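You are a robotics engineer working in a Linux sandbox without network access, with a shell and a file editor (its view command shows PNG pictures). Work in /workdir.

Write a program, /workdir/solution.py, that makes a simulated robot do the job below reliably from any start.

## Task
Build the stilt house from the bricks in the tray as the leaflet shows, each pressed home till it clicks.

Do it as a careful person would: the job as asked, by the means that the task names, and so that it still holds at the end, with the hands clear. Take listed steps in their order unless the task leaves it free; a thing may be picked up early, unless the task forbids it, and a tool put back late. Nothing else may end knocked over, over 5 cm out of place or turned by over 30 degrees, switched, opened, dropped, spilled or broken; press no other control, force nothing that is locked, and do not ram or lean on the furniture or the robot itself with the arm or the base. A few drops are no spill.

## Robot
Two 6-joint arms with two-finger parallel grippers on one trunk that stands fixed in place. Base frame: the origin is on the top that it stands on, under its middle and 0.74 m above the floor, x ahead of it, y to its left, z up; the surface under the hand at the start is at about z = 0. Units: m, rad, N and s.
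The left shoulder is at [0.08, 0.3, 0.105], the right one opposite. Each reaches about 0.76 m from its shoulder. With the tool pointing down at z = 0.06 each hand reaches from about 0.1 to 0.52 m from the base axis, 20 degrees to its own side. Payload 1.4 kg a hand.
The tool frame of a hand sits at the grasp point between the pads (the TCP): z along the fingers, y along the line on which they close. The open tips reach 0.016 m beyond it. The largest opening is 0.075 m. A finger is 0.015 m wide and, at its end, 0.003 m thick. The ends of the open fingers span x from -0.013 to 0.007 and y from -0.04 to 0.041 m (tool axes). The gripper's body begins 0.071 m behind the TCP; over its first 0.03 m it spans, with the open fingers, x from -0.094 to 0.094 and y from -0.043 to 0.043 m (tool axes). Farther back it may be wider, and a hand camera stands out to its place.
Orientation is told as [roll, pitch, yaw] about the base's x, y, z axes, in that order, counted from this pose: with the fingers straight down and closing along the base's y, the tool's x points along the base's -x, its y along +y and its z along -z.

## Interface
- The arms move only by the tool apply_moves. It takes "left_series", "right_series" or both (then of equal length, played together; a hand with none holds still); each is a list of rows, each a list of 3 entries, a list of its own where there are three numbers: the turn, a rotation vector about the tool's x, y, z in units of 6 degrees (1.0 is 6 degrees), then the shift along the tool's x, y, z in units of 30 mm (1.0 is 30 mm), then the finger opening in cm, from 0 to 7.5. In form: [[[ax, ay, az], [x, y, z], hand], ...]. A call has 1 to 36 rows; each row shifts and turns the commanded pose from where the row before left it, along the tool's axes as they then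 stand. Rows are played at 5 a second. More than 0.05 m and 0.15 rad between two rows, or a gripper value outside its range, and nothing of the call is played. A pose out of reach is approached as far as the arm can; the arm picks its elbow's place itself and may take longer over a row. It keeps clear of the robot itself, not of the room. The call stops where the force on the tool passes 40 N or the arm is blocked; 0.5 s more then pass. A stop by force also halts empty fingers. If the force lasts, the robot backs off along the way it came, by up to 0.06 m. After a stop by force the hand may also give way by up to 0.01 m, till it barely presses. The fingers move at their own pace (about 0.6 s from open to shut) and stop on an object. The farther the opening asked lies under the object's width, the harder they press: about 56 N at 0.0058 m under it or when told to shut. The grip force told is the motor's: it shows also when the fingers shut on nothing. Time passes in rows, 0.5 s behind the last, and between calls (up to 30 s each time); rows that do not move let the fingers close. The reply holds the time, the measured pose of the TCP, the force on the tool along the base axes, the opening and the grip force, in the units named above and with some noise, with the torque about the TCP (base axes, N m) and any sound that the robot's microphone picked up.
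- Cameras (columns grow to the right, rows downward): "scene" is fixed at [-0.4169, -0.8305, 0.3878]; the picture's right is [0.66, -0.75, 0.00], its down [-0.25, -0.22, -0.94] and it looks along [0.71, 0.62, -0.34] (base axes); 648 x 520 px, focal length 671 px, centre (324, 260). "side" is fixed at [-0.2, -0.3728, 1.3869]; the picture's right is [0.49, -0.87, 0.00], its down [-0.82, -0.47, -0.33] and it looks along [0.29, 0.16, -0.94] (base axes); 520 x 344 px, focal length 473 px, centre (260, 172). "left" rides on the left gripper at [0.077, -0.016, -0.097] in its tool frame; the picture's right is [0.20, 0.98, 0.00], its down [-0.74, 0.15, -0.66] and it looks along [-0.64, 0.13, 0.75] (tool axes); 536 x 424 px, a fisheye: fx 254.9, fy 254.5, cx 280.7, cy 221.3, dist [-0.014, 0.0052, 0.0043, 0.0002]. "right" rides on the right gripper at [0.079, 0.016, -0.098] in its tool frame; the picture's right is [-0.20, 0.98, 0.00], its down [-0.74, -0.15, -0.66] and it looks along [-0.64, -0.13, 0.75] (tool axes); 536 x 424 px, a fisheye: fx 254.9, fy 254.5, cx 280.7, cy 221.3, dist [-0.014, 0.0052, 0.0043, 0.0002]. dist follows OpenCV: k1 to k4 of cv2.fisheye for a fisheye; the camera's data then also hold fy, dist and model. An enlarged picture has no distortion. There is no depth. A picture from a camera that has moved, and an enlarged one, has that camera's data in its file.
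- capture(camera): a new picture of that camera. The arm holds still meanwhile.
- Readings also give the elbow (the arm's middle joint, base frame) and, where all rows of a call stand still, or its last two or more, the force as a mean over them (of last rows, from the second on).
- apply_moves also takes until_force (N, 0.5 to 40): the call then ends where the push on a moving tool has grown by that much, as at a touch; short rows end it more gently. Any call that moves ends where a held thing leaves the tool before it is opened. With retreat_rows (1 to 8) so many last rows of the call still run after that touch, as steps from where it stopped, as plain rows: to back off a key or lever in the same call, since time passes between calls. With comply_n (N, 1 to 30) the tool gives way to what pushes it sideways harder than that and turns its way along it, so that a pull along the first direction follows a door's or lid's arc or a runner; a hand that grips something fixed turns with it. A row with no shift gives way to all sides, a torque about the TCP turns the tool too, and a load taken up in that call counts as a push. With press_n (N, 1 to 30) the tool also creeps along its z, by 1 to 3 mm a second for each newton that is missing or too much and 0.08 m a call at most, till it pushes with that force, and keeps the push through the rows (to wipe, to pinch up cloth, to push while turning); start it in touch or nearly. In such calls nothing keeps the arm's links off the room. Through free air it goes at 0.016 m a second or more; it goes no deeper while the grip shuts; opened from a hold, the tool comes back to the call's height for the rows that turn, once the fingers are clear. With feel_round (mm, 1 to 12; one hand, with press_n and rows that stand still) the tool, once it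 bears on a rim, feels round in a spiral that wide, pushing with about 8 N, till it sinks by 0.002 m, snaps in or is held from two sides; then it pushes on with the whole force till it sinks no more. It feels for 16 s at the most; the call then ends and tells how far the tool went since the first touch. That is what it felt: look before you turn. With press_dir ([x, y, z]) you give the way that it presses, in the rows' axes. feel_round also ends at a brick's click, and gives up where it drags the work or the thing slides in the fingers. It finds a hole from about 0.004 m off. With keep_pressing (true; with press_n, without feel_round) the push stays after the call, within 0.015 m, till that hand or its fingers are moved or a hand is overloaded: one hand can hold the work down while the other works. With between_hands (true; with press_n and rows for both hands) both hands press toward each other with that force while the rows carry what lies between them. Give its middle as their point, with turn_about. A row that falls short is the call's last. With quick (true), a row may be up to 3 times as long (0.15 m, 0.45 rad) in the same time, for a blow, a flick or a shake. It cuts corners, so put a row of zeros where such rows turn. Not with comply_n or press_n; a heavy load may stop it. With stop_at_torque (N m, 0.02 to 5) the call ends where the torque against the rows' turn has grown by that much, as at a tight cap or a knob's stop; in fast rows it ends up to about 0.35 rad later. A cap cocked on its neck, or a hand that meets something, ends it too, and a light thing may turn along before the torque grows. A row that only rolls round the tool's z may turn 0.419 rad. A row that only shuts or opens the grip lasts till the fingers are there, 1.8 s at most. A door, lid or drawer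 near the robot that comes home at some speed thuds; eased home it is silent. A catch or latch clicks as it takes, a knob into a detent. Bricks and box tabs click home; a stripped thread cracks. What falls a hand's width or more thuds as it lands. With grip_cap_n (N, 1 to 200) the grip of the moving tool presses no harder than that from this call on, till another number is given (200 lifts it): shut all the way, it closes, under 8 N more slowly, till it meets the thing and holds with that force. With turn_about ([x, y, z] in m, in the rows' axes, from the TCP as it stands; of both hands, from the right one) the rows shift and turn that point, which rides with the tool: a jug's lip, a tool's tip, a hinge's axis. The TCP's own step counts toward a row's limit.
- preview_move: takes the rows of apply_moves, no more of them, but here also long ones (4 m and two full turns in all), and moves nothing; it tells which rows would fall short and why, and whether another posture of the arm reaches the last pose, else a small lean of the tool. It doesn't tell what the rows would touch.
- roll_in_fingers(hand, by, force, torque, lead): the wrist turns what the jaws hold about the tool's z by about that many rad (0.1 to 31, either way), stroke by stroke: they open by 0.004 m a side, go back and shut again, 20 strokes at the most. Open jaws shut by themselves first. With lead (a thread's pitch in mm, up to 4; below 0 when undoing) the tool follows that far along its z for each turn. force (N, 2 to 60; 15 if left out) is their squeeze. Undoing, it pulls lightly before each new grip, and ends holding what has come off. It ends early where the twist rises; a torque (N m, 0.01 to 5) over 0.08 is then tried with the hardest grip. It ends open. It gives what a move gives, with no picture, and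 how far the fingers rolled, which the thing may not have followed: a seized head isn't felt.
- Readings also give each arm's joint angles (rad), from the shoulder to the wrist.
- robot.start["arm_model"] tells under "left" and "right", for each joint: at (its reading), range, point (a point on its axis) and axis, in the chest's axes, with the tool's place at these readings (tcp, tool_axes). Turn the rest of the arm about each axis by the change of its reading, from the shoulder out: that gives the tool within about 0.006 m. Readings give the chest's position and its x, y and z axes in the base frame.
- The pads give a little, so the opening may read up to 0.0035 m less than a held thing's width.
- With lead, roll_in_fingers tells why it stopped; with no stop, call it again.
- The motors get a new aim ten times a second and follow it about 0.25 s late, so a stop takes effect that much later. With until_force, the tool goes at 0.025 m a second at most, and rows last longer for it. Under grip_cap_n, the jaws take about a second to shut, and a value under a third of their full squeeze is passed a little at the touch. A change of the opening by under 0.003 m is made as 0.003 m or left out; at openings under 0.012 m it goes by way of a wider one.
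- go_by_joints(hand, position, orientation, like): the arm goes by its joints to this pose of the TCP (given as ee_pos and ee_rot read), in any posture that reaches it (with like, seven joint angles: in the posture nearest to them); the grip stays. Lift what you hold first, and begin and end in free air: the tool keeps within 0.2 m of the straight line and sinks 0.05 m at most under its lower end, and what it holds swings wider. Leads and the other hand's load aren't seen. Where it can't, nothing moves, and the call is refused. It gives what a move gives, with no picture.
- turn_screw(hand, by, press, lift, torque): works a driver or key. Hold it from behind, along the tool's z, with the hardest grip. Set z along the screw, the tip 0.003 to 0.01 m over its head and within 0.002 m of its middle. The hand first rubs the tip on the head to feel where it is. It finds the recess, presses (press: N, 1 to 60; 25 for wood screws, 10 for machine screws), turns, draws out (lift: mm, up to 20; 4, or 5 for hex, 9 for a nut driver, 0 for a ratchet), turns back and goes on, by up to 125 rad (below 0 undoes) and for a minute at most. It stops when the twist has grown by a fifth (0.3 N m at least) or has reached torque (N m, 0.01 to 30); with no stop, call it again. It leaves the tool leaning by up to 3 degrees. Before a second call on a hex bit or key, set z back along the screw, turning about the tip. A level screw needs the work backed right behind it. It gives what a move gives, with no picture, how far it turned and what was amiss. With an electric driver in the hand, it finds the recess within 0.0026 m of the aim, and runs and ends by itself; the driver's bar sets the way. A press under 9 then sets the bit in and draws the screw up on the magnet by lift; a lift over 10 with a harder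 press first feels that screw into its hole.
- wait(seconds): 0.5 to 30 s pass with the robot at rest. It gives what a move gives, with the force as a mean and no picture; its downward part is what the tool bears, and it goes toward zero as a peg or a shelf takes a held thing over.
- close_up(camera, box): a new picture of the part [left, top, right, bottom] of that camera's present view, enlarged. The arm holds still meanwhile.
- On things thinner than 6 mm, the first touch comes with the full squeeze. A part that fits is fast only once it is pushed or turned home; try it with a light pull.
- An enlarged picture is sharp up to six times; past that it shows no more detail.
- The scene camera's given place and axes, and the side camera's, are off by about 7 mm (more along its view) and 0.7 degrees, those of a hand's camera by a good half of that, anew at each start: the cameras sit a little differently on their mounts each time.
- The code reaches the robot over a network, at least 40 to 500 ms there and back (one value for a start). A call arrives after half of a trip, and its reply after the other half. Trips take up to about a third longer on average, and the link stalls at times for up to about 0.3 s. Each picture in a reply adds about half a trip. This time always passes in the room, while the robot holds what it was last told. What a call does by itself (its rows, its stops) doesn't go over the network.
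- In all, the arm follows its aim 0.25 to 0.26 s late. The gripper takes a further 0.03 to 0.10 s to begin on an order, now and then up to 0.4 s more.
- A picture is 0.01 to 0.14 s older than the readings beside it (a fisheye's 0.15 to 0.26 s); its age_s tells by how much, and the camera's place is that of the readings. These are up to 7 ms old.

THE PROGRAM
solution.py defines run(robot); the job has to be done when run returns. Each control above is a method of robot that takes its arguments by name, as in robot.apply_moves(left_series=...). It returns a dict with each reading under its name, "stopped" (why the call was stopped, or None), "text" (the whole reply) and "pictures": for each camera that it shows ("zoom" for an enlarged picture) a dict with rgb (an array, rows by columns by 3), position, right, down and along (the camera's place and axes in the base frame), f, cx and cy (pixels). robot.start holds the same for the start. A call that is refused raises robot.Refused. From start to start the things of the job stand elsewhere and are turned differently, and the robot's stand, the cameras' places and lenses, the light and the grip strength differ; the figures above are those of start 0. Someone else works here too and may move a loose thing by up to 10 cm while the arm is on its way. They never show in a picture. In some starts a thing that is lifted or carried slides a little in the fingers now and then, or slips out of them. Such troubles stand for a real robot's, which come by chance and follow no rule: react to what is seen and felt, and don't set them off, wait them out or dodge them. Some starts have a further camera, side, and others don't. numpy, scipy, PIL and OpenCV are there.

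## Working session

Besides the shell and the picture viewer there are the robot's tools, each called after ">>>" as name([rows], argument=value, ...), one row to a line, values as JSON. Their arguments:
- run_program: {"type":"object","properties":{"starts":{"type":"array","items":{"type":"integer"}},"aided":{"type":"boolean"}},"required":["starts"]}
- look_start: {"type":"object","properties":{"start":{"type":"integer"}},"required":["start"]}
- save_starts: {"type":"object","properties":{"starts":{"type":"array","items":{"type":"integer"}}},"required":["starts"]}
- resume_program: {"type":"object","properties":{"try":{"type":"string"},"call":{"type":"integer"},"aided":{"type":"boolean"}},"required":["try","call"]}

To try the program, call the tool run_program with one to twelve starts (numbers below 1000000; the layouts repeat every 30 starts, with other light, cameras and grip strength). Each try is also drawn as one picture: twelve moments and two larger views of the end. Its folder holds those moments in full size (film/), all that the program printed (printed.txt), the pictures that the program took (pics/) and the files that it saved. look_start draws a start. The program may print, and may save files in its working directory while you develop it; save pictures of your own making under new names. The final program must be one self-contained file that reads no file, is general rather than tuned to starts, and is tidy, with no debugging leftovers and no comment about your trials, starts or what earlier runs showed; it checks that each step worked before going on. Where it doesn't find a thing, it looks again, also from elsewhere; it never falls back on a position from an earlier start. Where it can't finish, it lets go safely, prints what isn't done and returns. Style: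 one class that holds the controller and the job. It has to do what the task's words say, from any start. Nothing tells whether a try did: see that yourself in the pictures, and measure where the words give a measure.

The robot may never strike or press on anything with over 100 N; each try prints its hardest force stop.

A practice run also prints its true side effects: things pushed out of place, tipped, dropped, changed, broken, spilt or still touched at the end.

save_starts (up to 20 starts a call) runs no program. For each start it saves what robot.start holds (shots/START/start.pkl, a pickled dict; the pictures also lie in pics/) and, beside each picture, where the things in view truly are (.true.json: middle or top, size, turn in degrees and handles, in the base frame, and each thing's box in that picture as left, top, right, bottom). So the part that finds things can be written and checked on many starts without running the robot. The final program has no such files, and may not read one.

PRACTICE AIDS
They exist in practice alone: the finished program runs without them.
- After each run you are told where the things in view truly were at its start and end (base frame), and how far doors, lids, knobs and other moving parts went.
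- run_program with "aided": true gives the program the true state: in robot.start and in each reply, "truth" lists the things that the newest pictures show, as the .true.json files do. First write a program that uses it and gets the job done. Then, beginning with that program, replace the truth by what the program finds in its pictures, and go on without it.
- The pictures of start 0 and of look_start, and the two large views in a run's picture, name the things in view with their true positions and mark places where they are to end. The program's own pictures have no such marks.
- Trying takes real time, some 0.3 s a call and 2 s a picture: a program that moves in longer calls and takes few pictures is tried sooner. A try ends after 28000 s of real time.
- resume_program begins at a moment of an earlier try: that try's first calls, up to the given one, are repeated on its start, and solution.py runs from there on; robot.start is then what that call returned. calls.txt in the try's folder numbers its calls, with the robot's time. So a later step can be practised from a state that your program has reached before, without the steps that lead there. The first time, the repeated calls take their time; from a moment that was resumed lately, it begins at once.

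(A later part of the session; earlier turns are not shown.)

```bash
cd /workdir && cat job.py | head -560
```

```text
from plan import *

# Poses for looking round: bearing from the arm's foot (toward the middle), distance, height and outward lean.
SURVEY = [(-55, 0.2, 0.15, 0), (0, 0.2, 0.15, 0), (55, 0.2, 0.15, 0), (42, 0.3, 0.18, 15), (0, 0.3, 0.18, 15), (-45, 0.3, 0.18, 15)]
FAR_SURVEY = [(bearing, 0.42, 0.2, 38) for bearing in (-60, -30, 0, 30)] + [(85, 0.18, 0.16, 0), (-95, 0.2, 0.16, 0)]
# Views of the base plate for learning an arm's errors: distance, roll, outward lean and sideward lean.
LESSONS = [(0.23, 0, 0, 0), (0.22, 70, 0, 0), (0.25, 20, 25, 15), (0.22, -70, 0, 0), (0.2, -15, -8, -12)]
# A turn of three joints that leaves the fingertips nearly where they are.
SWING = np.array([0.022, 0, 0, 0, 0.04, 0.045])
# Twists and shifts of the pressing hand that square a part on its studs.
WIGGLES = [sign * np.array([0, 0, *step, 0]) for step in ((0.025, 0, 0), (0, 0.0032, 0.0032), (0, -0.0032, 0.0032)) for sign in (1, -1)]
DROP = 0.018
# The score from which a fit of the house is believed.
SURE = 0.27
MOST_AIM = np.repeat((0.03, 0.006), 3)
ON_HOUSE = (0.004, 0.004, 0.03, 0.01, 0.01, 0.003)
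TILTED = (0.04, 0.04, 0.03, 0.01, 0.01, 0.006)
SEATED = (0.01, 0.01, 0.005, 0.001, 0.001, 0.003)
ON_FLOOR = (0.002, 0.002, 0.1, 0.02, 0.02, 0.002)


class Builder(Planner):
    # ------------------------------------------------------------ getting about

    def polar(self, arm, degrees, distance, height, lean):
        turn = rz(arm.side * np.radians(degrees))
        return joints_for(arm, pose(turn @ ry(-np.radians(lean)) @ DOWN, foot(arm.side) + turn @ (distance, 0, height)))

    def routes(self, arm, goal):
        """Postures by which to go from here to a goal, the simplest first."""
        def raised(q, rise):
            return [self.above(arm, true_tool(arm.side, q, arm.errors), rise)] if rise else []

        ends, near = (arm.q, goal), self.polar(arm, 0, 0.19, 0.17, 5)
        for rise, draw_in in ((0, 0), (0.025, 0), (0.05, 0), (0.08, 0), (0, 1), (0.04, 1), (0.12, 0), (0.08, 1)):
            a, b = (raised(q, rise) + [np.r_[q[0], near[1:5], q[5]]] * draw_in for q in ends)
            yield a + b[::-1]
        for i in range(400):
            a, b = (raised(q, 0.03 * (i % 2)) for q in ends)
            via = self.random.uniform(np.minimum(*ends), np.maximum(*ends)) + self.random.normal(0, 0.15 + i / 1500, 6)
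            if joint_room(via) > 0.03:
                yield a + [via] + b

    def travel(self, arm, goal):
        """Go to a posture through free air, over or round what stands in the way."""
        solids = self.things() + [(CLUTTER, EYE)]
        need = min(0.009, self.room(arm, arm.q, solids), self.room(arm, goal, solids)) - 0.0015
        for route in self.routes(arm, goal):
            ways = list(map(sweep, [arm.q] + route, route + [goal]))
            if all(self.room(arm, q, solids) > need for way in [route] + ways for q in way):
                return self.follow(arm, ways, hold=1)
        raise RuntimeError("there is no free way")

    def column(self, arm, T, aside=(0, 0, 0)):
        """Postures from T up to where the hand can travel; they give way to one side as they rise."""
        solids, way = self.things() + [(CLUTTER, EYE)], []
        for rise in np.arange(0, 0.17, 0.005):
            way.append(self.above(arm, shift(*np.multiply(aside, min(2.5, rise / DROP))) @ T, rise))
            if rise > DROP and self.room(arm, way[-1], solids) > 0.009:
                break
        return np.array(way)

    def rise(self, arm, aside=(0, 0, 0)):
        self.follow(arm, [self.column(arm, self.tool(arm), aside)], pace=0.5, hold=1)

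    def park(self, arm):
        goal = self.polar(arm, *SURVEY[0])
        if np.abs(goal - arm.q).max() > 0.2:
            self.travel(arm, goal)

    def use(self, arm):
        """Get the other arm out of this one's way."""
        self.park(self.left if arm is self.right else self.right)

    def viewpoint(self, arm, point, distance, roll=0, lean=0, sideward=0):
        """A posture from which the camera sees a point clear of the fingers, as near to the asked one as can be."""
        solids = self.things() + [(CLUTTER, EYE)]
        for away in distance + np.arange(0, 0.25, 0.04):
            for more in sorted(range(-24, 46, 6), key=abs):
                R = rz(bearing(arm, point)) @ ry(-np.radians(lean + more)) @ rx(np.radians(sideward)) @ rz(np.radians(roll)) @ DOWN
                q = self.posture(arm, pose(R, point - R @ (away * np.array([-0.29, 0, 0.957]) + arm.mount[:3, 3])))
                if q is not None and self.room(arm, q, solids, 0.03) > 0.02:
                    return q
        raise RuntimeError("a place can't be seen")

    def way_down(self, arm, T):
        """How to come down to T with nothing brushed and every joint kept running: a sideward start and a swing."""
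        goal, solids, ways = self.above(arm, T, 0), self.things(), []
        upward = np.clip((self.above(arm, T, DROP) - goal) / 0.01, -1, 1)
        for turn in heading(self.base) + np.arange(8) * np.pi / 4:
            aside = 0.005 * rz(turn)[:, 0]
            beside = self.room(arm, self.above(arm, shift(*aside) @ T, 0.003), solids, 0.004)
            for sign in (1, -1):
                run = self.above(arm, shift(*aside) @ T, DROP) + sign * SWING - goal
                rooms = [self.room(arm, goal + part * run, solids, 0.004) for part in (1, 0.7, 0.4, 0.2)] + [beside]
                running = np.minimum(np.abs(run) / 0.025, 1) + 1.5 * np.minimum(0, np.sign(run) * upward)
                ways.append(NS(aside=aside, run=run, merit=running.sum() + 1000 * sum(rooms) + 3000 * min(0, *rooms)))
        return max(ways, key=lambda way: way.merit)

    def descend(self, arm, T, down, deeper=0):
        """Come down to T, and straight on, in one even move in which friction holds each joint back by a known amount."""
        goal, lifted = self.above(arm, T, 0), self.above(arm, self.tool(arm), 0.004)
        if self.tool(arm)[2, 3] > T[2, 3]:
            lifted = arm.q
        back = np.vstack([line(arm.side, arm.q, lifted), line(arm.side, lifted, goal + down.run)])
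        rest = np.linspace(goal, self.above(arm, T, -deeper), 3 + int(deeper / 0.008))[1:]
        self.follow(arm, [back], 0.6, 1, [goal + part * down.run for part in (0.95, 0.62, 0.3, 0.06)] + list(rest))

    def rehearse(self, arm, T, down):
        """Come down to a pose in free air till the arm's friction is known well enough to hit it."""
        for _ in range(3):
            self.descend(arm, T, down)
            off = gap(T, self.tool(arm))
            log('   rehearse', off * 1e3)
            if norm(off[3:]) < 0.009:
                self.learn_lag(arm)
            if norm(off[3:]) < 0.002 and norm(off[:3]) < 0.015:
                return

    def push(self, arm, T, point, force):
        """Hold the tool at T while it pushes down through a point in the room."""
        q = self.above(arm, T, 0)
        lead = force * leverage(arm.side, q, apply(inverse(T), point)) * GIVE
        arm.lean = arm.lag.mean(0) + np.clip(lead / 0.02, -1, 1) * np.ptp(arm.lag, axis=0) / 2
        with suppress(RuntimeError):
            self.play(arm, [*np.linspace(arm.command, q + lead + arm.lean, 4)[1:]] + [q + lead + arm.lean] * (5 if force else 1))
        log('   push', force, self.reply.get('heard'), self.reply[arm.name + '_ft_force'], self.reply[arm.name + '_torque'], 'tilt', gap(T, self.tool(arm)) * 1e3)
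        return self.reply[arm.name + "_ft_force"][2]

    # ------------------------------------------------------------ getting ready

    def tour(self, arm, stops):
        """Go to each of these poses for looking round that can be reached."""
        self.use(arm)
        arm.opening = 0
        for stop in stops:
            with suppress(RuntimeError):
                self.travel(arm, self.polar(arm, *stop))
                yield

    def sight_base(self, arm):
        """Find the bare base plate from here: the view and the fit."""
        wide = self.snapshot(arm)
        for _, rough in green_patches(wide)[:2]:
            view = self.look(arm, rough[:3, 3], 0.115) or wide
            for outline, guess in green_patches(view)[:1]:
                guess = fit_outline(view, SHAPES["green"], outline, guess)
                fit = self.fit(view, self.built[:1], guess, [0.04] * 3 + [0.01] * 3, 0.005, depths=(-0.03, -0.015, 0, 0.015, 0.03))
                log('   sight %.2f' % fit.score, (fit.T[:3, 3] * 1e3).round(), gap(guess, fit.T) * 1e3)
                overlay('sight', fit)
                if fit.score > 0.38:
                    return view, fit
        raise RuntimeError("the base plate can't be seen")

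    def learn_arm(self, arm, point):
        """Learn an arm's errors from views of the base plate, which lies near a point."""
        base, arm.opening, arm.sightings = self.base, 0.075, []
        for lesson in LESSONS if arm is self.right else LESSONS[::2]:
            with suppress(RuntimeError):
                self.travel(arm, self.viewpoint(arm, point, *lesson))
                view, fit = self.sight_base(arm)
                if base is None or arm is self.right and norm((fit.T - base)[:2, 3]) > 0.025:
                    base, arm.sightings = pose(rz(heading(fit.T)), (*fit.T[:2, 3], TRAY)), []
                T = min(alike(SHAPES["green"], fit.T), key=lambda T: norm(gap(base, T)[:3]))
                arm.sightings.append((view.q, inverse(view.camera) @ T))
                base = self.calibrate(arm, base, 0.05 if arm is self.right else 1e-4)
                point = base[:3, 3]
        log('errors', arm.name, len(arm.sightings), (arm.errors * 1e3).round(1), point * 1e3)
        if arm is self.right:
            self.base = base

    def find_house(self, arm):
        """Look for the house from above, round where it was; a faint fit counts if it agrees with an earlier one."""
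        self.use(arm)
        earlier = [self.base]
        for distance, roll, turned in ((0.24, 0, 45), (0.3, 50, 45), (0.34, -50, 180)):
            with suppress(RuntimeError):
                self.travel(arm, self.viewpoint(arm, self.base[:3, 3], distance, roll))
                view, held = self.snapshot(arm), self.carried(arm)
                green = [on_level(view, outline, 0.01)[:, :2] for outline in blobs(greens(view, held + [(LEAFLET, self.tray)]), 100)]
                green = [points for points in green if norm(points.mean(0) - self.base[:2, 3]) < 0.18]
                middle = cv2.minAreaRect(np.vstack(green).astype(np.float32))[0] if green else self.base[:2, 3]
                view = self.look(arm, (*middle, 0.02), 0.14) or view
                turns = np.radians(np.arange(-turned, turned, 3))
                fit = self.fit(view, self.built, pose(rz(heading(self.base)), (*middle, TRAY)), ON_HOUSE, 0.03, turns, held)
                fit = self.best_row(view, self.built, fit, ON_HOUSE, held)
                log('   house %.2f' % fit.score, gap(self.base, fit.T) * 1e3)
                overlay('house', fit)
                if fit.score > (0.25 if any(norm(gap(T, fit.T)[2:] * (0.1, 1, 1, 0)) < 0.006 for T in earlier) else 0.35):
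                    self.base = levelled(fit.T)
                    return
                earlier.append(fit.T)
        raise RuntimeError("the house can't be found")

    def look_over(self, arm, point):
        arm.opening = 0
        for roll in (0, 60):
            self.travel(arm, self.viewpoint(arm, point, 0.2, roll))
            self.scan(arm)

    def look_round(self, stops, farthest=0.42):
        for arm in self.arms[::-1]:
            for _ in self.tour(arm, stops):
                self.scan(arm, farthest)
        log('parts', [(p.kind, *(p.T[:2, 3] * 1e3).round().astype(int).tolist(), round(float(p.score), 2), round(float(p.T[2, 2]))) for p in self.parts])

    def get_ready(self):
        pictures = []
        for arm in self.arms:
            self.resync(arm)
        for arm in self.arms[::-1]:
            self.use(arm)
            for stop in SURVEY:
                self.travel(arm, self.polar(arm, *stop))
                if self.find_mount(arm) > 0.5:
                    break
            pictures += [(arm, self.snapshot(arm).picture) for _ in self.tour(arm, SURVEY)]
        seen = [guess[:3, 3] for picture in pictures for _, guess in green_patches(self.view_of(*picture))[:1]]
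        for point in sorted(seen, key=lambda p: sum(min(norm(p - other), 0.05) for other in seen)):
            if len(self.right.sightings) < 3:
                self.learn_arm(self.right, point)
        if self.base is None:
            raise RuntimeError("the base plate can't be found")
        self.tray = find_tray([self.view_of(*picture) for picture in pictures], self.base[:3, 3])
        for _ in range(3):
            point = self.base[:3, 3]
            self.use(self.left)
            self.learn_arm(self.left, point)
            self.find_house(self.right)
            if norm(self.base[:3, 3] - point) < 0.008:
                break
        self.tray = find_tray([self.view_of(*picture) for picture in pictures], self.base[:3, 3])
        log('tray', self.tray[:2, 3] * 1e3, np.degrees(heading(self.tray)))
        self.look_round(SURVEY)
        self.choose_front()

    # ------------------------------------------------------------ taking and setting down

    def locate(self, arm, part, reach):
        """Find a loose part exactly from close by."""
        rest = pose(part.T[:3, :3], (0, 0, part.T[2, 3] - lowest(part.shape, part.T)))
        guess, others = part.T @ inverse(rest), self.house() + self.loose(part)
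        view = self.look(arm, apply(part.T, part.shape.centre), norm(part.shape.half) + reach + 0.018)
        fit = view and self.fit_rest(view, part.shape, rest, guess, ON_FLOOR, reach, np.radians((-5, 0, 5)), others)
        side = fit and self.best_side(view, part.shape, fit, others)
        turned = side is not fit
        if fit and reach > 0.012 and upright(rest):
            fit = self.best_row(view, [(part.shape, rest)], fit, ON_FLOOR, others)
        if turned and side.score > max(0.35, fit.score):
            part.T = side.T @ side.rest
            raise RuntimeError(f"the {part.kind} part lies the other way round")
        if not fit or fit.score < 0.25:
            self.forget(part)
            raise RuntimeError(f"the {part.kind} part isn't where it was")
        log('   locate %.2f' % fit.score, gap(guess, fit.T) * 1e3)
        overlay('locate', fit)
        part.T = levelled(fit.T @ rest) if upright(part.T) else fit.T @ rest

    def approach(self, plan):
        """Bring the hand close over a part and find that exactly; gives the tool's pose for the grip."""
        arm, part, grip = plan.arm, plan.part, plan.grip
        self.use(arm)
        arm.opening = plan.opening
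        self.travel(arm, self.column(arm, part.T @ grip.T)[-1])
        self.scan(arm, 0.3)
        if not any(other is part for other in self.parts):
            raise RuntimeError(f"the {part.kind} part has gone")
        self.locate(arm, part, 0.014)
< truncated lines 269-279 >
...f.approach(plan)
        self.grip(arm, plan.grip.width)
        over = shift(z=0.008) @ T
        down = self.way_down(arm, over)
        self.rehearse(arm, over, down)
        self.descend(arm, over, down, 0.008)
        way = line(arm.side, self.above(arm, T, 0), self.above(arm, plan.step @ T, 0))
        self.follow(arm, [np.array([arm.q] + [q + FORCES[0] * leverage(arm.side, q, (0, 0, TIP)) * GIVE for q in way])], pace=0.2, hold=1)
        self.forget(plan.part)
        self.rise(arm)
        self.look_over(arm, (plan.step @ plan.part.T)[:3, 3])

    def take(self, plan):
        arm, part, grip = plan.arm, plan.part, plan.grip
        T, opening = self.approach(plan), arm.opening
        clear = apply(part.T, part.shape.corners)[:, 2].max() + 0.003 - apply(T, (0, 0, TIP))[2]
        over = shift(z=clear) @ T
        down = self.way_down(arm, over)
        self.rehearse(arm, over, down)
        for _ in range(3 if grip.on_studs else 1):
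            off = self.reach_down(arm, over, down, clear)
            with suppress(RuntimeError):
                self.grip(arm, 0)
            log('   width %.1f of %.1f' % (arm.width * 1e3, grip.width * 1e3), self.reply[arm.name + '_grasp_force'])
            wider = arm.width + 0.001 - grip.width
            if abs(wider) < 0.003:
                taken = nudge(off * (0, 1, 0, 1, 0, 1)) @ inverse(grip.T)
                arm.held = NS(part=part, kind=part.kind, shape=part.shape, T=taken, taken=taken, width=grip.width, farther=0)
                self.forget(part)
                return self.rise(arm)
            self.grip(arm, opening)
            clear -= 0.0014 * np.sign(wider)
        raise RuntimeError(f"the {part.kind} part isn't between the fingers")

    def reach_down(self, arm, over, down, depth):
        """Bring the open fingers down to a depth under a pose; tells by how much they fall short of it."""
        deeper = depth
        for _ in range(3):
            self.descend(arm, over, down, deeper)
            off = gap(self.tool(arm), shift(z=-depth) @ over)
            log('   at grip', off * 1e3)
            if abs(off[5]) > 0.006:
                raise RuntimeError("the fingers don't get down round a part")
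            if abs(off[5]) < 0.0014 and abs(off[3]) < 0.0025:
                break
            deeper += 0.7 * off[5]
        return off

    def holds(self, arm):
        return bool(arm.held and abs(arm.width + 0.001 - arm.held.width) < 0.003)

    def check_grip(self, arm):
        if not self.holds(arm):
            raise RuntimeError(f"the {arm.held.kind} part has slipped out")

    def carried(self, arm):
        return [(arm.held.shape, self.tool(arm) @ arm.held.T)] if arm.held else []

    def check_held(self, arm, view):
        """Find how the held part sits in the fingers."""
        held = arm.held
        self.check_grip(arm)
        roll = 0.03 if held.shape.window else 0.004
        pieces, spread = [(held.shape, held.taken)], (roll, 0.1, 0.01, 0.01, 0.002, 0.01)
        fit = self.fit(view, pieces, view.tool, spread, 0.008, others=self.house())
        if held.shape.height == PLATE:
            fit = self.best_row(view, pieces, fit, spread, self.house())
        if fit.score < 0.2:
            raise RuntimeError(f"the {held.kind} part can't be seen in the fingers")
        slid = gap(view.tool, fit.T)
        if abs(slid[1]) * np.ptp(apply(held.taken, held.shape.corners)[:, 0]) < 0.002:
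            fit.T = refine([(fit.patch, fit.edges)], fit.T, view.tool, (roll / 2, 0.001, 0.003, 0.01, 0.002, 0.01), (2, 2)).T
        held.T = inverse(view.tool) @ fit.T @ held.taken
        held.ray = apply(held.T, held.shape.centre) - arm.mount[:3, 3]
        held.T = shift(*held.ray * held.farther) @ held.T
        log('   held %.2f' % fit.score, np.r_[slid[:3], gap(view.tool, fit.T)[3:]] * 1e3)
        overlay('held', fit)

    def let_go(self, arm, opening):
        """Open the fingers and draw them up; if something stops them, they first rise with the least gap."""
        width, arm.held = arm.held.width, None
        self.grip(arm, opening)
        if arm.width < opening - 0.0015:
            log('   wedged', arm.width)
            self.grip(arm, width + 0.0004)
            self.follow(arm, [line(arm.side, arm.q, self.above(arm, self.tool(arm), 0.005))], pace=0.2, hold=1)
            self.grip(arm, opening)
        self.rise(arm)

    def set_down(self, plan):
        arm, held = plan.arm, plan.arm.held
        self.travel(arm, self.column(arm, plan.spot @ inverse(held.T))[-1])
        with suppress(RuntimeError):
            self.check_held(arm, self.look(arm, apply(self.tool(arm) @ held.T, held.shape.centre), 0.07))
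        self.check_grip(arm)
        T = shift(z=0.003) @ plan.spot @ inverse(held.T)
        self.descend(arm, T, self.way_down(arm, T), 0.005)
        held.part.T, held.part.perched = settled(held.shape, plan.spot), False
        self.parts.append(held.part)
        self.let_go(arm, plan.release)

    # ------------------------------------------------------------ building

    def fit_house(self, view, centre, radius, reach, others=()):
        """Find the house round a point of it: standing as it did, or else tilted, or else shifted and turned."""
        level, fit = levelled(self.base), NS(score=-1)
        for below, guess, spread, wide, turns in ((0, level, ON_HOUSE, reach, (0,)), (0.38, self.base, TILTED, reach, (0,)),
                                                  (0.33, level, ON_HOUSE, 0.025, np.radians(np.arange(-12, 13, 3)))):
            if fit.score < below:
                other = self.fit(view, self.built, guess, spread, wide, turns, others, centre, radius)
                fit = other if other.score > 1.12 * fit.score else fit
        fit.moved = gap(self.base, fit.T)[2:] * 1e3
        if fit.score > SURE:
            self.base = fit.T
        return fit

    def measure(self, arm, place, reach=0.004, anew=False):
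        """The turn and shift by which the held part is off its place; anew also finds how it sits in the fingers.

        A click that came while it is still above its studs was another part's.
        """
        held = arm.held
        self.check_grip(arm)
        centre = (apply(self.base @ place, (0, 0, 0)) + apply(self.tool(arm) @ held.T, held.shape.centre)) / 2
        radius = max(0.06, norm(held.shape.half) + 0.025)
        view = self.look(arm, centre, radius + 0.008)
        if anew:
            self.check_held(arm, view)
        house = self.fit_house(view, centre, radius, reach, [(held.shape, view.tool @ held.T)])
        overlay('measure', house)
        if house.score <= SURE:
            raise RuntimeError("the house isn't where it was")
        off = gap(self.base @ place, view.tool @ held.T)
        if off[5] > 0.003:
            self.listen()
        log('   measure %.2f' % house.score, 'off', off * 1e3, 'level %.1f' % (self.level(held.shape, place, off) * 1e3), 'F%.0f' % self.reply[arm.name + '_ft_force'][2], 'house', house.moved)
        return off

    def studs_under(self, shape, place):
        """The feet of the studs that a part at its place sits on, in its frame."""
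        studs = np.vstack([apply(inverse(place) @ T, np.c_[s.studs, np.full(len(s.studs), s.height)]) for s, T in self.built])
        return studs[(np.abs(studs) < (*shape.half, 0.001)).all(1)]

    def level(self, shape, place, off):
        """How high a part that is off its place by so much is over the tops of its studs."""
        return apply(nudge(off), self.studs_under(shape, place))[:, 2].min() - STUD_HEIGHT

    def press(self, arm, T, middle, studs, look=None, wiggles=WIGGLES):
        """Push through a middle with growing force till a part on so many studs clicks.

        look tells how far the part is off its place, or None if it hasn't sunk over the studs. Once it is down, or the
        force is enough for them, the hand also twists and bears to each side, first against that offset.
        """
        point, off = middle[:3, 3], np.array([0, 0, 0, 0, 0, STUD_HEIGHT])
        for force in FORCES:
            if self.push(arm, T, point, force) > HARDEST or self.clicked() or gap(T, self.tool(arm))[5] > 0.013:
                break
            if look and force > 2 * studs:
                off = look()
            if off is None or not wiggles and force > 12 + 2 * studs:
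                break
            if wiggles and (force > 6 + 2 * studs or off[5] < 0.0007):
                for wiggle in sorted(wiggles, key=lambda wiggle: wiggle @ (off * (0, 0, 0.006, 1, 1, 0))):
                    if not self.clicked():
                        self.push(arm, middle @ nudge(wiggle) @ inverse(middle) @ T, point, force)
                self.push(arm, T, point, force)
                if self.clicked():
                    break
        self.push(arm, T, point, 0)

    def press_held(self, arm, place, level):
        """Press the held part in from this level; tells whether it is home, and whether it has sunk at all."""
        base, held = self.base, arm.held
        studs, levels, low = self.studs_under(held.shape, place), [1.0], max(-0.0008, level - 0.001)

        def look():
            off = self.measure(arm, place)
            levels.append(self.level(held.shape, place, off))
            return off if levels[-1] < low else None

        self.press(arm, base @ place @ shift(z=0.001) @ inverse(held.T), base @ place @ shift(*studs.mean(0)), len(studs), look)
        if self.clicked():
            self.measure(arm, place)
        self.base = base
        home = self.clicked() or levels[-1] < -0.003 and self.measure(arm, place, anew=True)[5] < 0.002
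        return home, min(levels) < low

    def glance(self, arm, shape, place):
        """Find the house anew round a part's place; gives the view and whether the house is there."""
        centre, radius = apply(self.base @ place, shape.centre), max(0.06, norm(shape.half) + 0.025)
        view = self.look(arm, centre, radius + 0.015)
        if not view:
            raise RuntimeError("the house is out of view")
        house = self.fit_house(view, centre, radius, 0.007)
        log('   glance %.2f' % house.score, house.moved)
        return view, house.score > SURE

    def press_with_tips(self, arm, shape, place, skip, wiggles=WIGGLES):
        """Press a part of the house with the fingertips, through what is built on it; skip passes over the best ways."""
        studs = self.studs_under(shape, place)
        for way in list(islice(self.ways_to_press(arm, shape, place, apply(place, studs.mean(0))), skip + 1))[-1:]:
            log('   tips', way.point * 1e3, way.opening, way.cost)
            self.grip(arm, way.opening)
            self.travel(arm, self.column(arm, self.base @ way.T)[-1])
            if not self.glance(arm, shape, place)[1]:
                raise RuntimeError("the house isn't where it was")
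            over = shift(z=0.004) @ self.base @ way.T
            self.descend(arm, over, self.way_down(arm, over), 0.004)
            self.listen()
            self.press(arm, self.base @ way.T, self.base @ shift(*way.point), len(studs), wiggles=wiggles)
            self.rise(arm)

    def loosened(self):
        """How many built parts the clicks and pops leave unaccounted for."""
        return len(self.built) - 1 - self.clicks

    def make_fast(self, skip=0):
        """Press the built parts straight down once more, the newest first, till a click has been heard for each."""
        failed = False
        for shape, place in self.built[:0:-1]:
            if self.loosened() > self.unheard:
                try:
                    self.get_clear(self.right)
                    self.use(self.right)
                    if failed:
                        self.find_house(self.right)
                    self.press_with_tips(self.right, shape, place, skip, wiggles=())
                    failed = False
                except (RuntimeError, self.robot.Refused):
                    failed = True
        self.base, self.unheard = levelled(self.base), max(0, self.loosened())
        self.loosened() and log('FAST', self.loosened())

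    def inspect(self, arm, shape, place):
        """How high a part that has been let go stands over its place; it is far if it isn't there."""
        for roll in (0, 40, -40):
            with suppress(RuntimeError):
                if roll:
                    self.travel(arm, self.viewpoint(arm, apply(self.base @ place, shape.centre), 0.17, roll))
                view, _ = self.glance(arm, shape, place)
                fit = self.fit(view, [(shape, EYE)], self.base @ place, SEATED, 0.004, others=self.house()[:-1])
                log('   inspect %.2f' % fit.score, gap(self.base @ place, fit.T) * 1e3)
                overlay('inspect', fit)
                if fit.score > 0.28:
                    return gap(self.base @ place, fit.T)[5]
        return 1.0

    def tool_for(self, way, height, aim=np.zeros(6)):
        """The tool's pose with the held part at a height over its place."""
        return self.base @ way.place @ shift(z=height) @ nudge(aim) @ inverse(way.arm.held.T)

    def seat(self, way, down):
        """Set the held part lightly on its studs, anew till it sinks over them, and push it in; tells whether it is home.

        Each landing shows how the aim has to be mended. The first is made beside the place: resting
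        on the studs, the part shows how far it is from the camera, which a picture tells least well.
        """
        arm, held, place = way.arm, way.arm.held, way.place
        soft, span = leverage(arm.side, arm.q, (0, 0, TIP)) ** 2 @ GIVE, norm(held.shape.studs).max()
        aim, off, odd = np.zeros(6), np.ones(6), 0
        for tries in range(12):
            beside = np.r_[0, 0, 0, down.aside @ (self.base @ place)[:3, :3]] * (tries == 0)
            self.descend(arm, self.tool_for(way, 0.005, aim + beside), down, 0.0006 + (4 + odd) * soft)
            landed = gap(self.base @ place, self.tool(arm) @ held.T) - beside
            before, off = off, self.measure(arm, place)
            level, miss = self.level(held.shape, place, off), norm(off[3:5]) + abs(off[2]) * span
            aim = np.clip(aim - max(0.4, 0.9 - 0.2 * tries) * landed * (0, 0, 1, 1, 1, 0), -MOST_AIM, MOST_AIM)
            if self.clicked() or tries and (level < -0.00055 and miss < 0.0018 or level < 0.0012 and miss < 0.0006):
                home, sunk = self.press_held(arm, place, level)
                if home or sunk:
                    return home
            elif abs(level) > 0.0042 or odd > 2:
                break
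            elif tries and level > 0.0006 or norm((off - before)[3:5]) < 0.00015:
                odd += 1
                if self.caught(way):
                    return True
            else:
                step = -(0.5 if tries else 1) * level / (self.tool(arm)[2, :3] @ held.ray)
                held.T, held.farther, odd = shift(*held.ray * step) @ held.T, held.farther + step, 0
        return False
```

```bash
cd /workdir && sed -n 265,282p job.py; echo ......; sed -n 560,720p job.py
```

```text
        self.scan(arm, 0.3)
        if not any(other is part for other in self.parts):
            raise RuntimeError(f"the {part.kind} part has gone")
        self.locate(arm, part, 0.014)
        how = self.way_to_take(arm, part, grip)
        if not how:
            raise RuntimeError(f"the {part.kind} part can't be taken that way")
        arm.opening = how.opening
        self.follow(arm, [line(arm.side, arm.q, self.above(arm, part.T @ grip.T, 0.025))], pace=0.6, hold=1)
        self.locate(arm, part, 0.01)
        return part.T @ grip.T

    def drag(self, plan):
        """Stand the fingertips on a part and draw it along."""
        arm, T = plan.arm, self.approach(plan)
        self.grip(arm, plan.grip.width)
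        over = shift(z=0.008) @ T
        down = self.way_down(arm, over)
......

    def caught(self, way):
        """Lift the held part a little. If the house comes along, the part is over its studs: lower it again and press it in."""
        arm, base, start = way.arm, self.base, self.tool(way.arm)
        self.follow(arm, [line(arm.side, arm.q, self.above(arm, start, 0.014))], pace=0.2, hold=1)
        with suppress(RuntimeError):
            self.measure(arm, way.place, 0.012)
            if norm(((self.base - base) @ way.place)[:3, 3]) < 0.006:
                return False
        self.base = base
        self.check_grip(arm)
        log('   caught')
        self.follow(arm, [line(arm.side, arm.q, self.above(arm, start, 0))], pace=0.2, hold=1)
        slid = self.measure(arm, way.place, 0.008) - gap(base @ way.place, start @ arm.held.T)
        if norm(slid[3:5]) > 0.0005 or slid[5] > 0.0007:
            return False
        studs = self.studs_under(way.shape, way.place)
        self.press(arm, shift(z=-0.002) @ start, base @ way.place @ shift(*studs.mean(0)), len(studs))
        return True

    def insert(self, way):
        arm, held = way.arm, way.arm.held
        down = self.way_down(arm, self.tool_for(way, 0.005))
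        self.travel(arm, self.column(arm, self.tool_for(way, 0.005), down.aside)[-1])
        self.listen()
        for _ in range(4):
            self.measure(arm, way.place, 0.012, anew=True)
            hands = [self.hand_at(arm, self.tool_for(way, 0), width) for width in (held.width, way.opening)]
            if clearance(np.vstack(hands), self.house()) < -0.0008:
                raise RuntimeError(f"the {held.kind} part sits badly in the fingers")
            self.rehearse(arm, self.tool_for(way, 0.009), down)
            self.measure(arm, way.place)
            with suppress(RuntimeError):
                if self.seat(way, down):
                    return
            if self.clicked() or self.caught(way):
                return
            self.rise(arm, down.aside)
        raise RuntimeError(f"the {held.kind} part doesn't go in")

    def set_in(self, way):
        """Build the held part in; if it stands high or no click is heard, press it with the fingertips."""
        arm, kind, clicks = way.arm, way.arm.held.kind, self.clicks
        self.insert(way)
        self.built.append((way.shape, way.place))
        self.let_go(arm, way.opening)
        height = self.inspect(arm, way.shape, way.place)
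        for skip in range(3):
            if height < 0.005 and (height > 0.0015 or self.clicks <= clicks and not skip):
                self.press_with_tips(arm, way.shape, way.place, skip)
                height = self.inspect(arm, way.shape, way.place)
        self.base = levelled(self.base)
        log('SET', kind, self.clicks - clicks, '%.1f' % (height * 1e3))
        if height > (0.0035 if self.clicks > clicks else 0.0015):
            self.built.pop()
            raise RuntimeError(f"the {kind} part hasn't stayed in its place")

    def put_away(self, arm):
        """Set the held part, if there is one, down at a free spot."""
        held = arm.held
        if not held:
            return
        held.part.T = self.tool(arm) @ held.T
        grip = NS(T=inverse(held.T), width=held.width, on_studs=False)
        rest = centred(held.shape, settled(held.shape, held.part.T))
        plan = cheapest(self.moves(held.part, [NS(arm=arm, grip=grip, rest=rest, opening=0, cost=0)]))
        if not plan:
            raise RuntimeError("there is no room to set a part down")
        self.set_down(plan)

    def get_clear(self, arm):
        """Get the hand up from where a step has failed."""
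        if not self.holds(arm):
            arm.held = None
        if self.room(arm, arm.q, self.things() + [(CLUTTER, EYE)]) < 0.006:
            self.rise(arm)

    def recover(self, arm, kind):
        """After a failure with a part of this kind: get the hand clear and empty, and see how things stand."""
        point = self.tool(arm)[:3, 3] * (1, 1, 0)
        self.get_clear(arm)
        self.resync(arm)
        self.find_house(self.right)
        if self.missing(kind) > 0 and not arm.held:
            self.scan_house(self.right, kind)
        if not self.built[1:]:
            self.choose_front()
        self.use(arm)
        self.put_away(arm)
        self.look_over(arm, point)

    def carry_out(self, plan):
        if hasattr(plan, "step"):
            return self.drag(plan)
        self.take(plan)
        if plan.way:
            self.set_in(plan.way)
        else:
            self.set_down(plan)

    def add(self, kind, place):
        """Try, again and again, to get one part into its place; tells whether it is there."""
        searches, arm, handled, failed = [SURVEY, FAR_SURVEY, SURVEY + FAR_SURVEY], self.right, kind, False
        self.tried, self.doubt, count = [], 0, len(self.built)
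        for _ in range(16):
            try:
                if failed or arm.held:
                    failed = False
                    self.recover(arm, handled)
                if len(self.built) > count:
                    break
                plan = self.plan_step(kind, place) or len(searches) < 3 and (self.plan_clearing(kind, place) or self.plan_dragging(kind))
                log('PLAN', kind, plan and (plan.part.kind, plan.arm.name, ('drag', plan.step[:2, 3] * 1e3) if hasattr(plan, 'step') else 'direct' if plan.way else plan.spot[:2, 3] * 1e3, plan.part.T[:2, 3] * 1e3, round(plan.cost, 1), 'lean %.0f' % np.degrees(np.arccos(-plan.grip.T[2, 2]))))
                if plan:
                    arm, handled = plan.arm, plan.part.kind
                    self.tried.append((plan, plan.part.T))
                    self.carry_out(plan)
                elif searches:
                    self.tried = []
                    if searches[0] is not FAR_SURVEY:
                        self.parts = []
                    self.look_round(searches.pop(0), 0.52)
                    if self.missing(kind) > 0:
                        self.find_house(self.right)
                        self.scan_house(self.right, kind)
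                else:
                    break
            except (RuntimeError, self.robot.Refused) as trouble:
                log('TROUBLE', trouble, self.reply['stopped'], self.reply.get('heard'))
                failed, self.doubt = True, self.doubt + 0.5
        return len(self.built) > count

    def finish(self):
        """Leave both hands empty and clear of the work."""
        for arm in self.arms:
            for step in [self.get_clear, self.put_away] * 2 + [self.get_clear, self.park]:
                with suppress(RuntimeError, self.robot.Refused):
                    step(arm)

    def build(self):
        try:
            self.get_ready()
        except (RuntimeError, self.robot.Refused) as trouble:
            print("The house isn't begun:", trouble)
            return self.finish()
        self.go_on()

    def go_on(self):
        for kind, place in HOUSE[len(self.built) - 1:]:
            log('STEP', len(self.built), self)
            if not self.add(kind, place):
                break
            self.make_fast()
        self.unheard = 0
        self.make_fast(1)
        self.finish()
        left_over = [kind for kind, _ in HOUSE[len(self.built) - 1:]]
        print("Not built in: " + ", ".join(left_over) if left_over else "All parts are in their places.")
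        if self.unheard:
            print(f"Clicks not heard: {self.unheard}, though the built parts were pressed once more.")
```

```bash
cd /workdir && cat see.py; cat x2.py hybrid.py t60.py devrun.py
```

```text
from body import *

KINDS = list(SHAPES)
# The house as the leaflet shows it, step by step: kind, the middle's column and row on the base
# (columns from the left, rows from the back), the height in plates and the quarter turns.
STEPS = [("brown", 1.5, 0.5, 0, 0), ("brown", 5.5, 0.5, 0, 0), ("brown", 1.5, 4.5, 0, 0), ("brown", 5.5, 4.5, 0, 0),
         ("beige", 2, 2.5, 3, 1), ("beige", 5, 2.5, 3, 1),
         ("white", 3.5, 0, 4, 0), ("white", 3.5, 3, 4, 0),
         ("yellow", 1, 1.5, 4, 1), ("yellow", 6, 1.5, 4, 1),
         ("red", 2, 1.5, 10, 2), ("red", 5, 1.5, 10, 0),
         ("black", 3.5, 1.5, 13, 1), ("grey", 3.5, 6.5, 0, 3), ("blue", 6.5, 6.5, 0, 0)]
HOUSE = [(kind, pose(rz(turns * np.pi / 2), ((column - 3.5) * PITCH, (3.5 - row) * PITCH, (1 + level) * PLATE)))
         for kind, column, row, level, turns in STEPS]
LYING = (0.004, 0.004, 0.1, 0.03, 0.03, 0.002)


class Seer(Controller):
    def __init__(self, robot):
        super().__init__(robot)
        self.base = self.tray = None
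        self.built = [(SHAPES["green"], EYE)]
        self.parts, self.tried, self.doubt, self.unheard = [], [], 0, 0

    def snapshot(self, arm):
        return self.view_of(arm, self.robot.capture(camera=arm.name)["pictures"][arm.name])

    def outside(self, point):
        """How far a point lies outside the tray."""
        return (np.abs(apply(inverse(self.tray), point)[:2]) - TRAY_HALF).max()

    def floor(self, point):
        """The height of the tray or the table at a point."""
        return TRAY if self.outside(point) < 0 else 0.0

    def house(self):
        return [] if self.base is None else placed(self.built, self.base)

    def loose(self, but=None):
        return [(part.shape, part.T) for part in self.parts if part is not but]

    def missing(self, kind):
        wanted = [k for k, _ in HOUSE[len(self.built) - 1:]].count(kind)
        return wanted - [part.kind for part in self.parts].count(kind)

    def scan(self, arm, farthest=0.42):
        """Look round from here: forget the loose parts that have gone and find those that are not known."""
        view = self.snapshot(arm)
        free = usable(view, self.house() + ROBOT + [(LEAFLET, self.tray)])
        names = colour_names(view, free)

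        def share(part):
            """How much of a part is in view, and how much of that has its colour."""
            away = norm(part.T[:3, 3] - view.camera[:3, 3])
            nearer = [(shape, T) for shape, T in self.loose(part) if norm(T[:3, 3] - view.camera[:3, 3]) < away]
            area = cover(view, [(part.shape, part.T)]) > 0
            seen = names[area & (free > cover(view, nearer))] == KINDS.index(part.kind)
            return len(seen) / (area.sum() + 1) * (away < farthest), seen.sum() / (len(seen) + 1)

        def stays(part):
            seen, same = share(part)
            return seen < 0.6 or same > 0.2 or self.fit(view, [(part.shape, EYE)], part.T, LYING, 0.014).score > 0.3

        self.parts = list(filter(stays, self.parts))
        for kind in ("red", "blue", "yellow", "brown", "black", "grey", "beige", "white"):
            shape, mask = SHAPES[kind], (names == KINDS.index(kind)) & (free > 0)
            for _ in range(8):
                known = cv2.dilate(cover(view, self.loose()), np.ones((7, 7), np.uint8))
                outlines = blobs(mask & (known == 0), 120)
                if not outlines:
                    break
                blob = cv2.fillPoly(0 * free, outlines[:1], 1) > 0
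                centre = on_level(view, np.argwhere(blob).mean(0)[::-1], TRAY + 0.6 * shape.height)[0]
                size = blob.sum() / (cover(view, [(shape, shift(*centre[:2]))]).sum() + 1)
                spread = norm(on_level(view, outlines[0], centre[2]) - centre).max() - norm(shape.half)
                part = None
                if 0.3 < size < 4 and spread < 0.07 and norm(centre - view.camera[:3, 3]) < farthest and self.outside(centre) < 0.28:
                    reach = 0.012 + np.clip(max(spread, 0.03 - 0.04 * size), 0, 0.03)
                    part = self.identify(arm, view, kind, centre, self.floor(centre), reach)
                part and log('      blob',kind,(centre*1e3).round(),'size %.2f spread %.3f'%(size,spread),part and ('%.2f'%part.score,part.T[2,2].round(1),np.round(share(part),2)))
                if not (part and part.score > 0.25 and share(part)[0] > 0.6 and share(part)[1] > 0.4 and self.note(part)):
                    mask &= ~blob

    def scan_house(self, arm, kind):
        """Look for a loose part of this kind that has fallen on the studs of the house."""
        view, shape, house, found = self.snapshot(arm), SHAPES[kind], self.house(), []
        names = colour_names(view, usable(view, house + ROBOT + [(LEAFLET, self.tray)]))
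        strange = cover(view, house) & usable(view, [piece for piece in house if piece[0] is shape] + self.loose())
        levels = {round(T[2, 3] + built.height + STUD_HEIGHT, 4) for built, T in house}
        for outline, level in product(blobs((names == KINDS.index(kind)) & (strange > 0), 120)[:2], levels):
            centre = on_level(view, outline.mean(0), level + 0.6 * shape.height)[0]
            if clearance(np.array([(*centre[:2], level, 0)]), house, 0.03) < 0.02:
                part = self.identify(arm, view, kind, centre, level, 0.03)
                room = clearance(moved_balls(part.T, outline_points(shape)), house)
                log('   perched', kind, (part.T[:3, 3] * 1e3).round(), part.T[2, 2].round(1), '%.2f %.1f' % (part.score, room * 1e3))
                if part.score > 0.35 and abs(room) < 0.003:
                    found.append(part)
        if found:
            part = max(found, key=lambda part: part.score)
            part.perched = True
            self.note(part)

    def note(self, part):
        """Put a part in the stead of the known ones that take up its place, unless one of them was seen much better."""
        outline = moved_balls(part.T, outline_points(part.shape))
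        rivals = [other for other in self.parts if norm(other.T[:3, 3] - part.T[:3, 3]) < 0.014
                  or other.kind == part.kind and clearance(outline, [(other.shape, other.T)]) < 0.002]
        if any(other.score > part.score + 0.15 for other in rivals):
            return False
        self.forget(*rivals)
        self.parts.append(part)
        return True

    def forget(self, *parts):
        self.parts = [other for other in self.parts if all(other is not part for part in parts)]

    def fit_rest(self, view, shape, rest, guess, spread, reach, turns, others):
        """Find a part that rests in this way; the evidence for it counts how much of its edges is there."""
        fit = self.fit(view, [(shape if upright(rest) else shape.fallen, rest)], guess, spread, reach, turns, others)
        fit.rest, fit.evidence = rest, (fit.score - 0.1) * fit.count * (1.1 if upright(rest) else 1)
        return fit

    def identify(self, arm, view, kind, centre, level, reach):
        """The likeliest pose of a part of this kind that rests on a level near a point."""
        shape, guess, others, fits = SHAPES[kind], shift(*centre[:2], level), self.house() + self.loose(), []
        view = self.look(arm, centre, norm(shape.half) + reach + 0.015) or view
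        for rest in shape.rests:
            turns = np.arange(0, 2 * np.pi / (1 if fits else shape.turns), np.radians(9))
            fits.append(self.fit_rest(view, shape, rest, guess, LYING, reach, turns, others))
            if fits[0].score > 0.4 or self.missing(kind) <= 0:
                break
        fit = self.best_side(view, shape, max(fits, key=lambda fit: fit.evidence), others)
        return NS(kind=kind, shape=shape, T=fit.T @ fit.rest, score=fit.score, perched=False)

    def best_side(self, view, shape, fit, others):
        """A part's fit, or a better one with its studs and its underside changed round if that is in doubt."""
        def flipped(fit):
            rest = settled(shape, fit.rest @ pose(rx(np.pi), 2 * shape.centre))
            return self.fit_rest(view, shape, shift(z=-lowest(shape, rest)) @ rest, fit.T, LYING, 0.005, (0,), others)

        if shape.slope or not fit.count or upright(fit.rest) and not self.doubt:
            return fit
        other = flipped(fit)
        merits = [one.score if abs(fit.rest[2, 2]) < 0.5 else one.evidence for one in (fit, flipped(other), other)]
        log('   sides %.2f %.2f  %.2f %.2f' % (fit.score, other.score, max(merits[:2]), merits[2]), fit.rest[2, 2].round(1))
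        return other if merits[2] > 1.02 * max(merits[:2]) else fit
import sys; sys.path.insert(0,'/workdir')
import os; os.environ['OMP_NUM_THREADS']=os.environ['OPENBLAS_NUM_THREADS']='1'
from hybrid import *; import traceback
cv2.setNumThreads(1)
class X(Builder):
    def press_held(s,arm,place,level):
        s.place=place; return super().press_held(arm,place,level)
    def push(s,arm,T,point,force):
        if s.robot.n>=s.robot.N:
            P=s.base@s.place; P[:3,3]=point
            def go(x,F,m=True):
                log('TRY',x,F); Builder.push(s,arm,P@nudge(np.array(x)*1e-3)@inverse(P)@T,point,F)
                if m: s.measure(arm,s.place)
            go(np.zeros(6),24)
            for F in (12,24):
                go(np.zeros(6),F)
                for ax,a in ((0,30),(1,30),(3,3),(4,3),(2,45)):
                    for sg in (-1,1):
                        x=np.zeros(6); x[ax]=sg*a; go(x,F)
                go(np.zeros(6),0)
            raise KeyboardInterrupt
        return super().push(arm,T,point,force)
def run(robot):
    try: start(robot,'037_start207',524,X).go_on()
    except BaseException: log(traceback.format_exc())
"""resume inside a step: replay recorded replies from the last STEP state up to call N, then go live"""
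import pickle, glob, cv2, dev, devlog
from job import *
class Hybrid:
    def __init__(s, robot, run, N):
        s.live=dev.Rec(robot) if robot else None; s.Refused=robot.Refused if robot else KeyError; s.N=N; s.clock=0
        s.n=max(n for n in (int(f.split('_')[-1][:-4]) for f in glob.glob(f'/workdir/runs/{run}/state_*.pkl')) if n<=N)
        s.state=f'/workdir/runs/{run}/state_{s.n}.pkl'
        s.f=open(f'/workdir/runs/{run}/rec.pkl','rb'); s.start=pickle.load(s.f)
        for _ in range(s.n): pickle.load(s.f)
    def __getattr__(s,name):
        def f(**k):
            s.n+=1
            if s.n>s.N:
                if not s.live: raise KeyboardInterrupt
                r=getattr(s.live,name)(**k)
            else:
                n,kk,r=pickle.load(s.f)
                assert n==name,(s.n,n,name)
                if kk!=k: log('DIFFERS',s.n)
                for p in r.get('pictures',{}).values(): p['rgb']=cv2.imdecode(p['rgb'],cv2.IMREAD_UNCHANGED)
            s.clock=r.get('clock',s.clock)
            return r
        return f
def start(robot,run,N,cls=Builder):
    r=Hybrid(robot,run,N); devlog.H.update(file=dev.LOG,robot=r,draw=dev.overlay)
    c=cls.__new__(cls); c.robot=r; return devlog.restore(c,r.state)
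import sys,os; os.makedirs('/tmp/w',exist_ok=True); os.chdir('/tmp/w'); sys.path.insert(0,'/workdir')
from hybrid import *
class X(Builder):
    def plan_dragging(s,kind):
        if s.robot.n>=78:
            pickle.dump({k:v for k,v in s.__dict__.items() if k!='robot'},open('/workdir/s60.pkl','wb')); raise KeyboardInterrupt
try: start(None,'040_start144',150,X).go_on()
except KeyboardInterrupt: pass
import sys; sys.path.insert(0,'/workdir')
import os; os.environ['OMP_NUM_THREADS']=os.environ['OPENBLAS_NUM_THREADS']='1'
from job import *; import dev, devlog, traceback, glob, pickle
cv2.setNumThreads(1)
def state_for(start):
    c=[]
    for f in glob.glob('/workdir/runs/*/log.txt'):
        for l in open(f):
            w=l.split()
            if len(w)==5 and w[3]=='STEP' and abs(float(w[1])-start['clock'])<3:
                p=f[:-7]+'state_%s.pkl'%w[0]
                if os.path.exists(p):
                    q=pickle.load(open(p,'rb'))['right'].q
                    c.append((round(float(norm(q-np.delete(start['right_joint angles'],2))),2),p))
    return min(c)[1]
def job(c): c.go_on()
def run(robot):
    r=dev.Rec(robot); devlog.H.update(file=dev.LOG,robot=r,draw=dev.overlay)
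    try:
        if robot.start['clock']>5:
            p=state_for(robot.start); log('RESUME',p)
            c=Builder.__new__(Builder); c.robot=r; job(devlog.restore(c,p))
        else: Builder(r).build()
    except BaseException: log(traceback.format_exc())
    log('END')
```

```bash
cd /workdir && ls runs/042_start213 | head -30; grep -n "" runs/042_start213/log.txt | awk '$2>=190 && $2<=260' | cut -c1-190 | head -70; sed -n 225,236p runs/042_start213/calls.txt | cut -c1-160
```

```text
0045_sight.jpg
0048_sight.jpg
0051_sight.jpg
0054_sight.jpg
0057_sight.jpg
0061_sight.jpg
0064_sight.jpg
0067_sight.jpg
0071_house.jpg
0118_locate.jpg
0120_locate.jpg
0126_held.jpg
0126_measure.jpg
0129_measure.jpg
0131_measure.jpg
0133_measure.jpg
0135_measure.jpg
0140_inspect.jpg
0143_locate.jpg
0145_locate.jpg
0151_held.jpg
0151_measure.jpg
0153_measure.jpg
0155_measure.jpg
0157_measure.jpg
0159_measure.jpg
0161_measure.jpg
0163_measure.jpg
0169_inspect.jpg
0172_locate.jpg
95: 190  280  35    push 12 click [2.1, 0.6, 17.4] [0.17, 0.05, -0.06] tilt [-5.58  1.97  5.73 -0.45  0.4   0.98]
96: 191  282  35    push 0 None [-1.7, -0.3, -1.1] [0.02, -0.03, -0.01] tilt [-0.62  4.15  3.62 -0.07 -0.08  0.01]
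97: 194  284  35    glance 0.47 [-3.46  1.5   0.45  1.14]
98: 194  284  35    inspect 0.40 [-2.67  2.03  0.71 -0.02  0.23  0.78]
99: 194  284  35 SET brown 1 0.8
100: 194  284  35 STEP 4
101: 194  284  36 PLAN brown ('brown', 'right', array([332.23,  47.08]), array([453.9 , 130.05]), np.float64(1.7), 'lean 30')
102: 197  290  37    rows 0.57 0.23 243 243
103: 197  290  37    locate 0.57 [ -0.1   -0.07 -11.15  -6.68   1.32   0.71]
104: 199  292  37    locate 0.61 [-0.35  0.12 -5.89  0.76 -1.33  1.11]
105: 200  295  37    rehearse [-11.93 -20.61   6.62  -6.26   2.15  -6.35]
106: 201  298  37    rehearse [ -8.77 -11.59   4.39  -3.37   1.84  -3.66]
107: 202  300  37    rehearse [-4.9  -8.7   2.86 -3.22  0.3  -2.66]
108: 203  303  37    at grip [-10.91 -11.84   3.98  -4.83   0.32  -3.58]
109: 204  306  37    at grip [ -4.96 -11.36   6.01  -3.92   0.41  -1.67]
110: 205  309  37    at grip [ -5.39 -15.99  10.4   -2.3    0.29  -0.36]
111: 206  310  37    width 30.7 of 31.6 58.2
112: 209  315  37    held 0.56 [-0.19 19.14 -0.39 -2.2  -0.47 -0.29]
113: 212  321  37 PLAN brown ('brown', 'right', 'direct', array([332.23,  47.08]), np.float64(2.0), 'lean 0')
114: 215  326  38    rows 0.54 0.25 254 252
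115: 215  326  38    locate 0.54 [ 0.21  0.19 15.21 -4.25 -4.67 -2.14]
116: 217  329  38    locate 0.51 [ 0.14 -0.04  2.17  1.13  0.4   0.89]
117: 218  332  38    rehearse [-10.63   3.55  -4.49   0.01   0.85   3.31]
118: 219  334  38    rehearse [-2.16 -0.42  3.6   0.24  0.35  0.43]
119: 220  337  38    at grip [ 0.06 -0.77 -0.52 -0.47  0.24  0.68]
120: 221  339  38    width 30.7 of 31.6 57.5
121: 224  344  38    held 0.33 [-0.27 11.69  1.38  0.03 -0.27 -2.32]
122: 224  344  38    measure 0.46 off [-3.32  1.15  3.24 -9.75 -1.7  47.95] level 43.4 F1 house [-1.54 -0.95  0.24 -0.64]
123: 225  346  38    stopped stopped in row 6 (right hand): the held thing left the tool; the commanded pose is now the measured one []
124: 226  347  38 TROUBLE the right arm was stopped None None
125: 231  352  40    rows 0.47 0.33 2812 2746
126: 231  352  40    house 0.47 [-0.75 -4.15 -0.02  0.13 -1.22 -0.2 ]
127: 235  359  41 PLAN brown False
128: 241  370  41       blob red [403.  49.  16.] size 0.68 spread -0.001 ('0.45', np.float64(1.0), array([1.  , 0.77]))
129: 242  370  41    sides 0.60 0.54  141.21 95.30 1.0
130: 242  370  41       blob blue [295. 216.  16.] size 0.78 spread 0.001 ('0.60', np.float64(1.0), array([1.  , 0.82]))
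131: 243  370  42    sides 0.49 0.44  203.16 161.94 1.0
132: 243  370  42       blob yellow [302. 124.  27.] size 0.77 spread 0.019 ('0.49', np.float64(1.0), array([1.  , 0.87]))
133: 244  370  42    sides 0.42 0.40  163.66 141.87 1.0
134: 244  370  42       blob yellow [282. 291.  27.] size 0.98 spread 0.010 ('0.42', np.float64(1.0), array([0.96, 0.92]))
135: 245  370  43    sides 0.40 0.23  280.30 86.96 1.0
136: 245  370  43       blob beige [377. 171.   8.] size 0.97 spread 0.005 ('0.40', np.float64(1.0), array([1.  , 0.92]))
137: 246  370  45    sides 0.34 0.26  123.38 77.43 1.0
138: 246  370  45       blob white [245.  83.  27.] size 0.31 spread 0.003 ('0.34', np.float64(1.0), array([0.87, 0.6 ]))
139: 251  380  46       blob grey [ 268. -271.   16.] size 0.53 spread 0.007 ('0.35', np.float64(1.0), array([1.  , 0.54]))
140: 259  390  47       blob red [ 467. -449.   16.] size 0.77 spread -0.002 ('0.47', np.float64(1.0), array([1. , 0.8]))
141: 260  390  48    sides 0.39 0.40  136.89 102.04 1.0
142: 260  390  48       blob black [ 126. -422.    8.] size 0.89 spread -0.002 ('0.39', np.float64(1.0), array([0.98, 0.87]))
225 346.4 s apply_moves
226 347.2 s go_by_joints
227 348.7 s apply_moves
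228 349.5 s go_by_joints
229 352.2 s apply_moves
230 352.3 s capture
231 352.5 s close_up
232 355.6 s apply_moves
233 355.8 s capture
234 359.1 s apply_moves
235 359.2 s capture
236 365.0 s apply_moves
```

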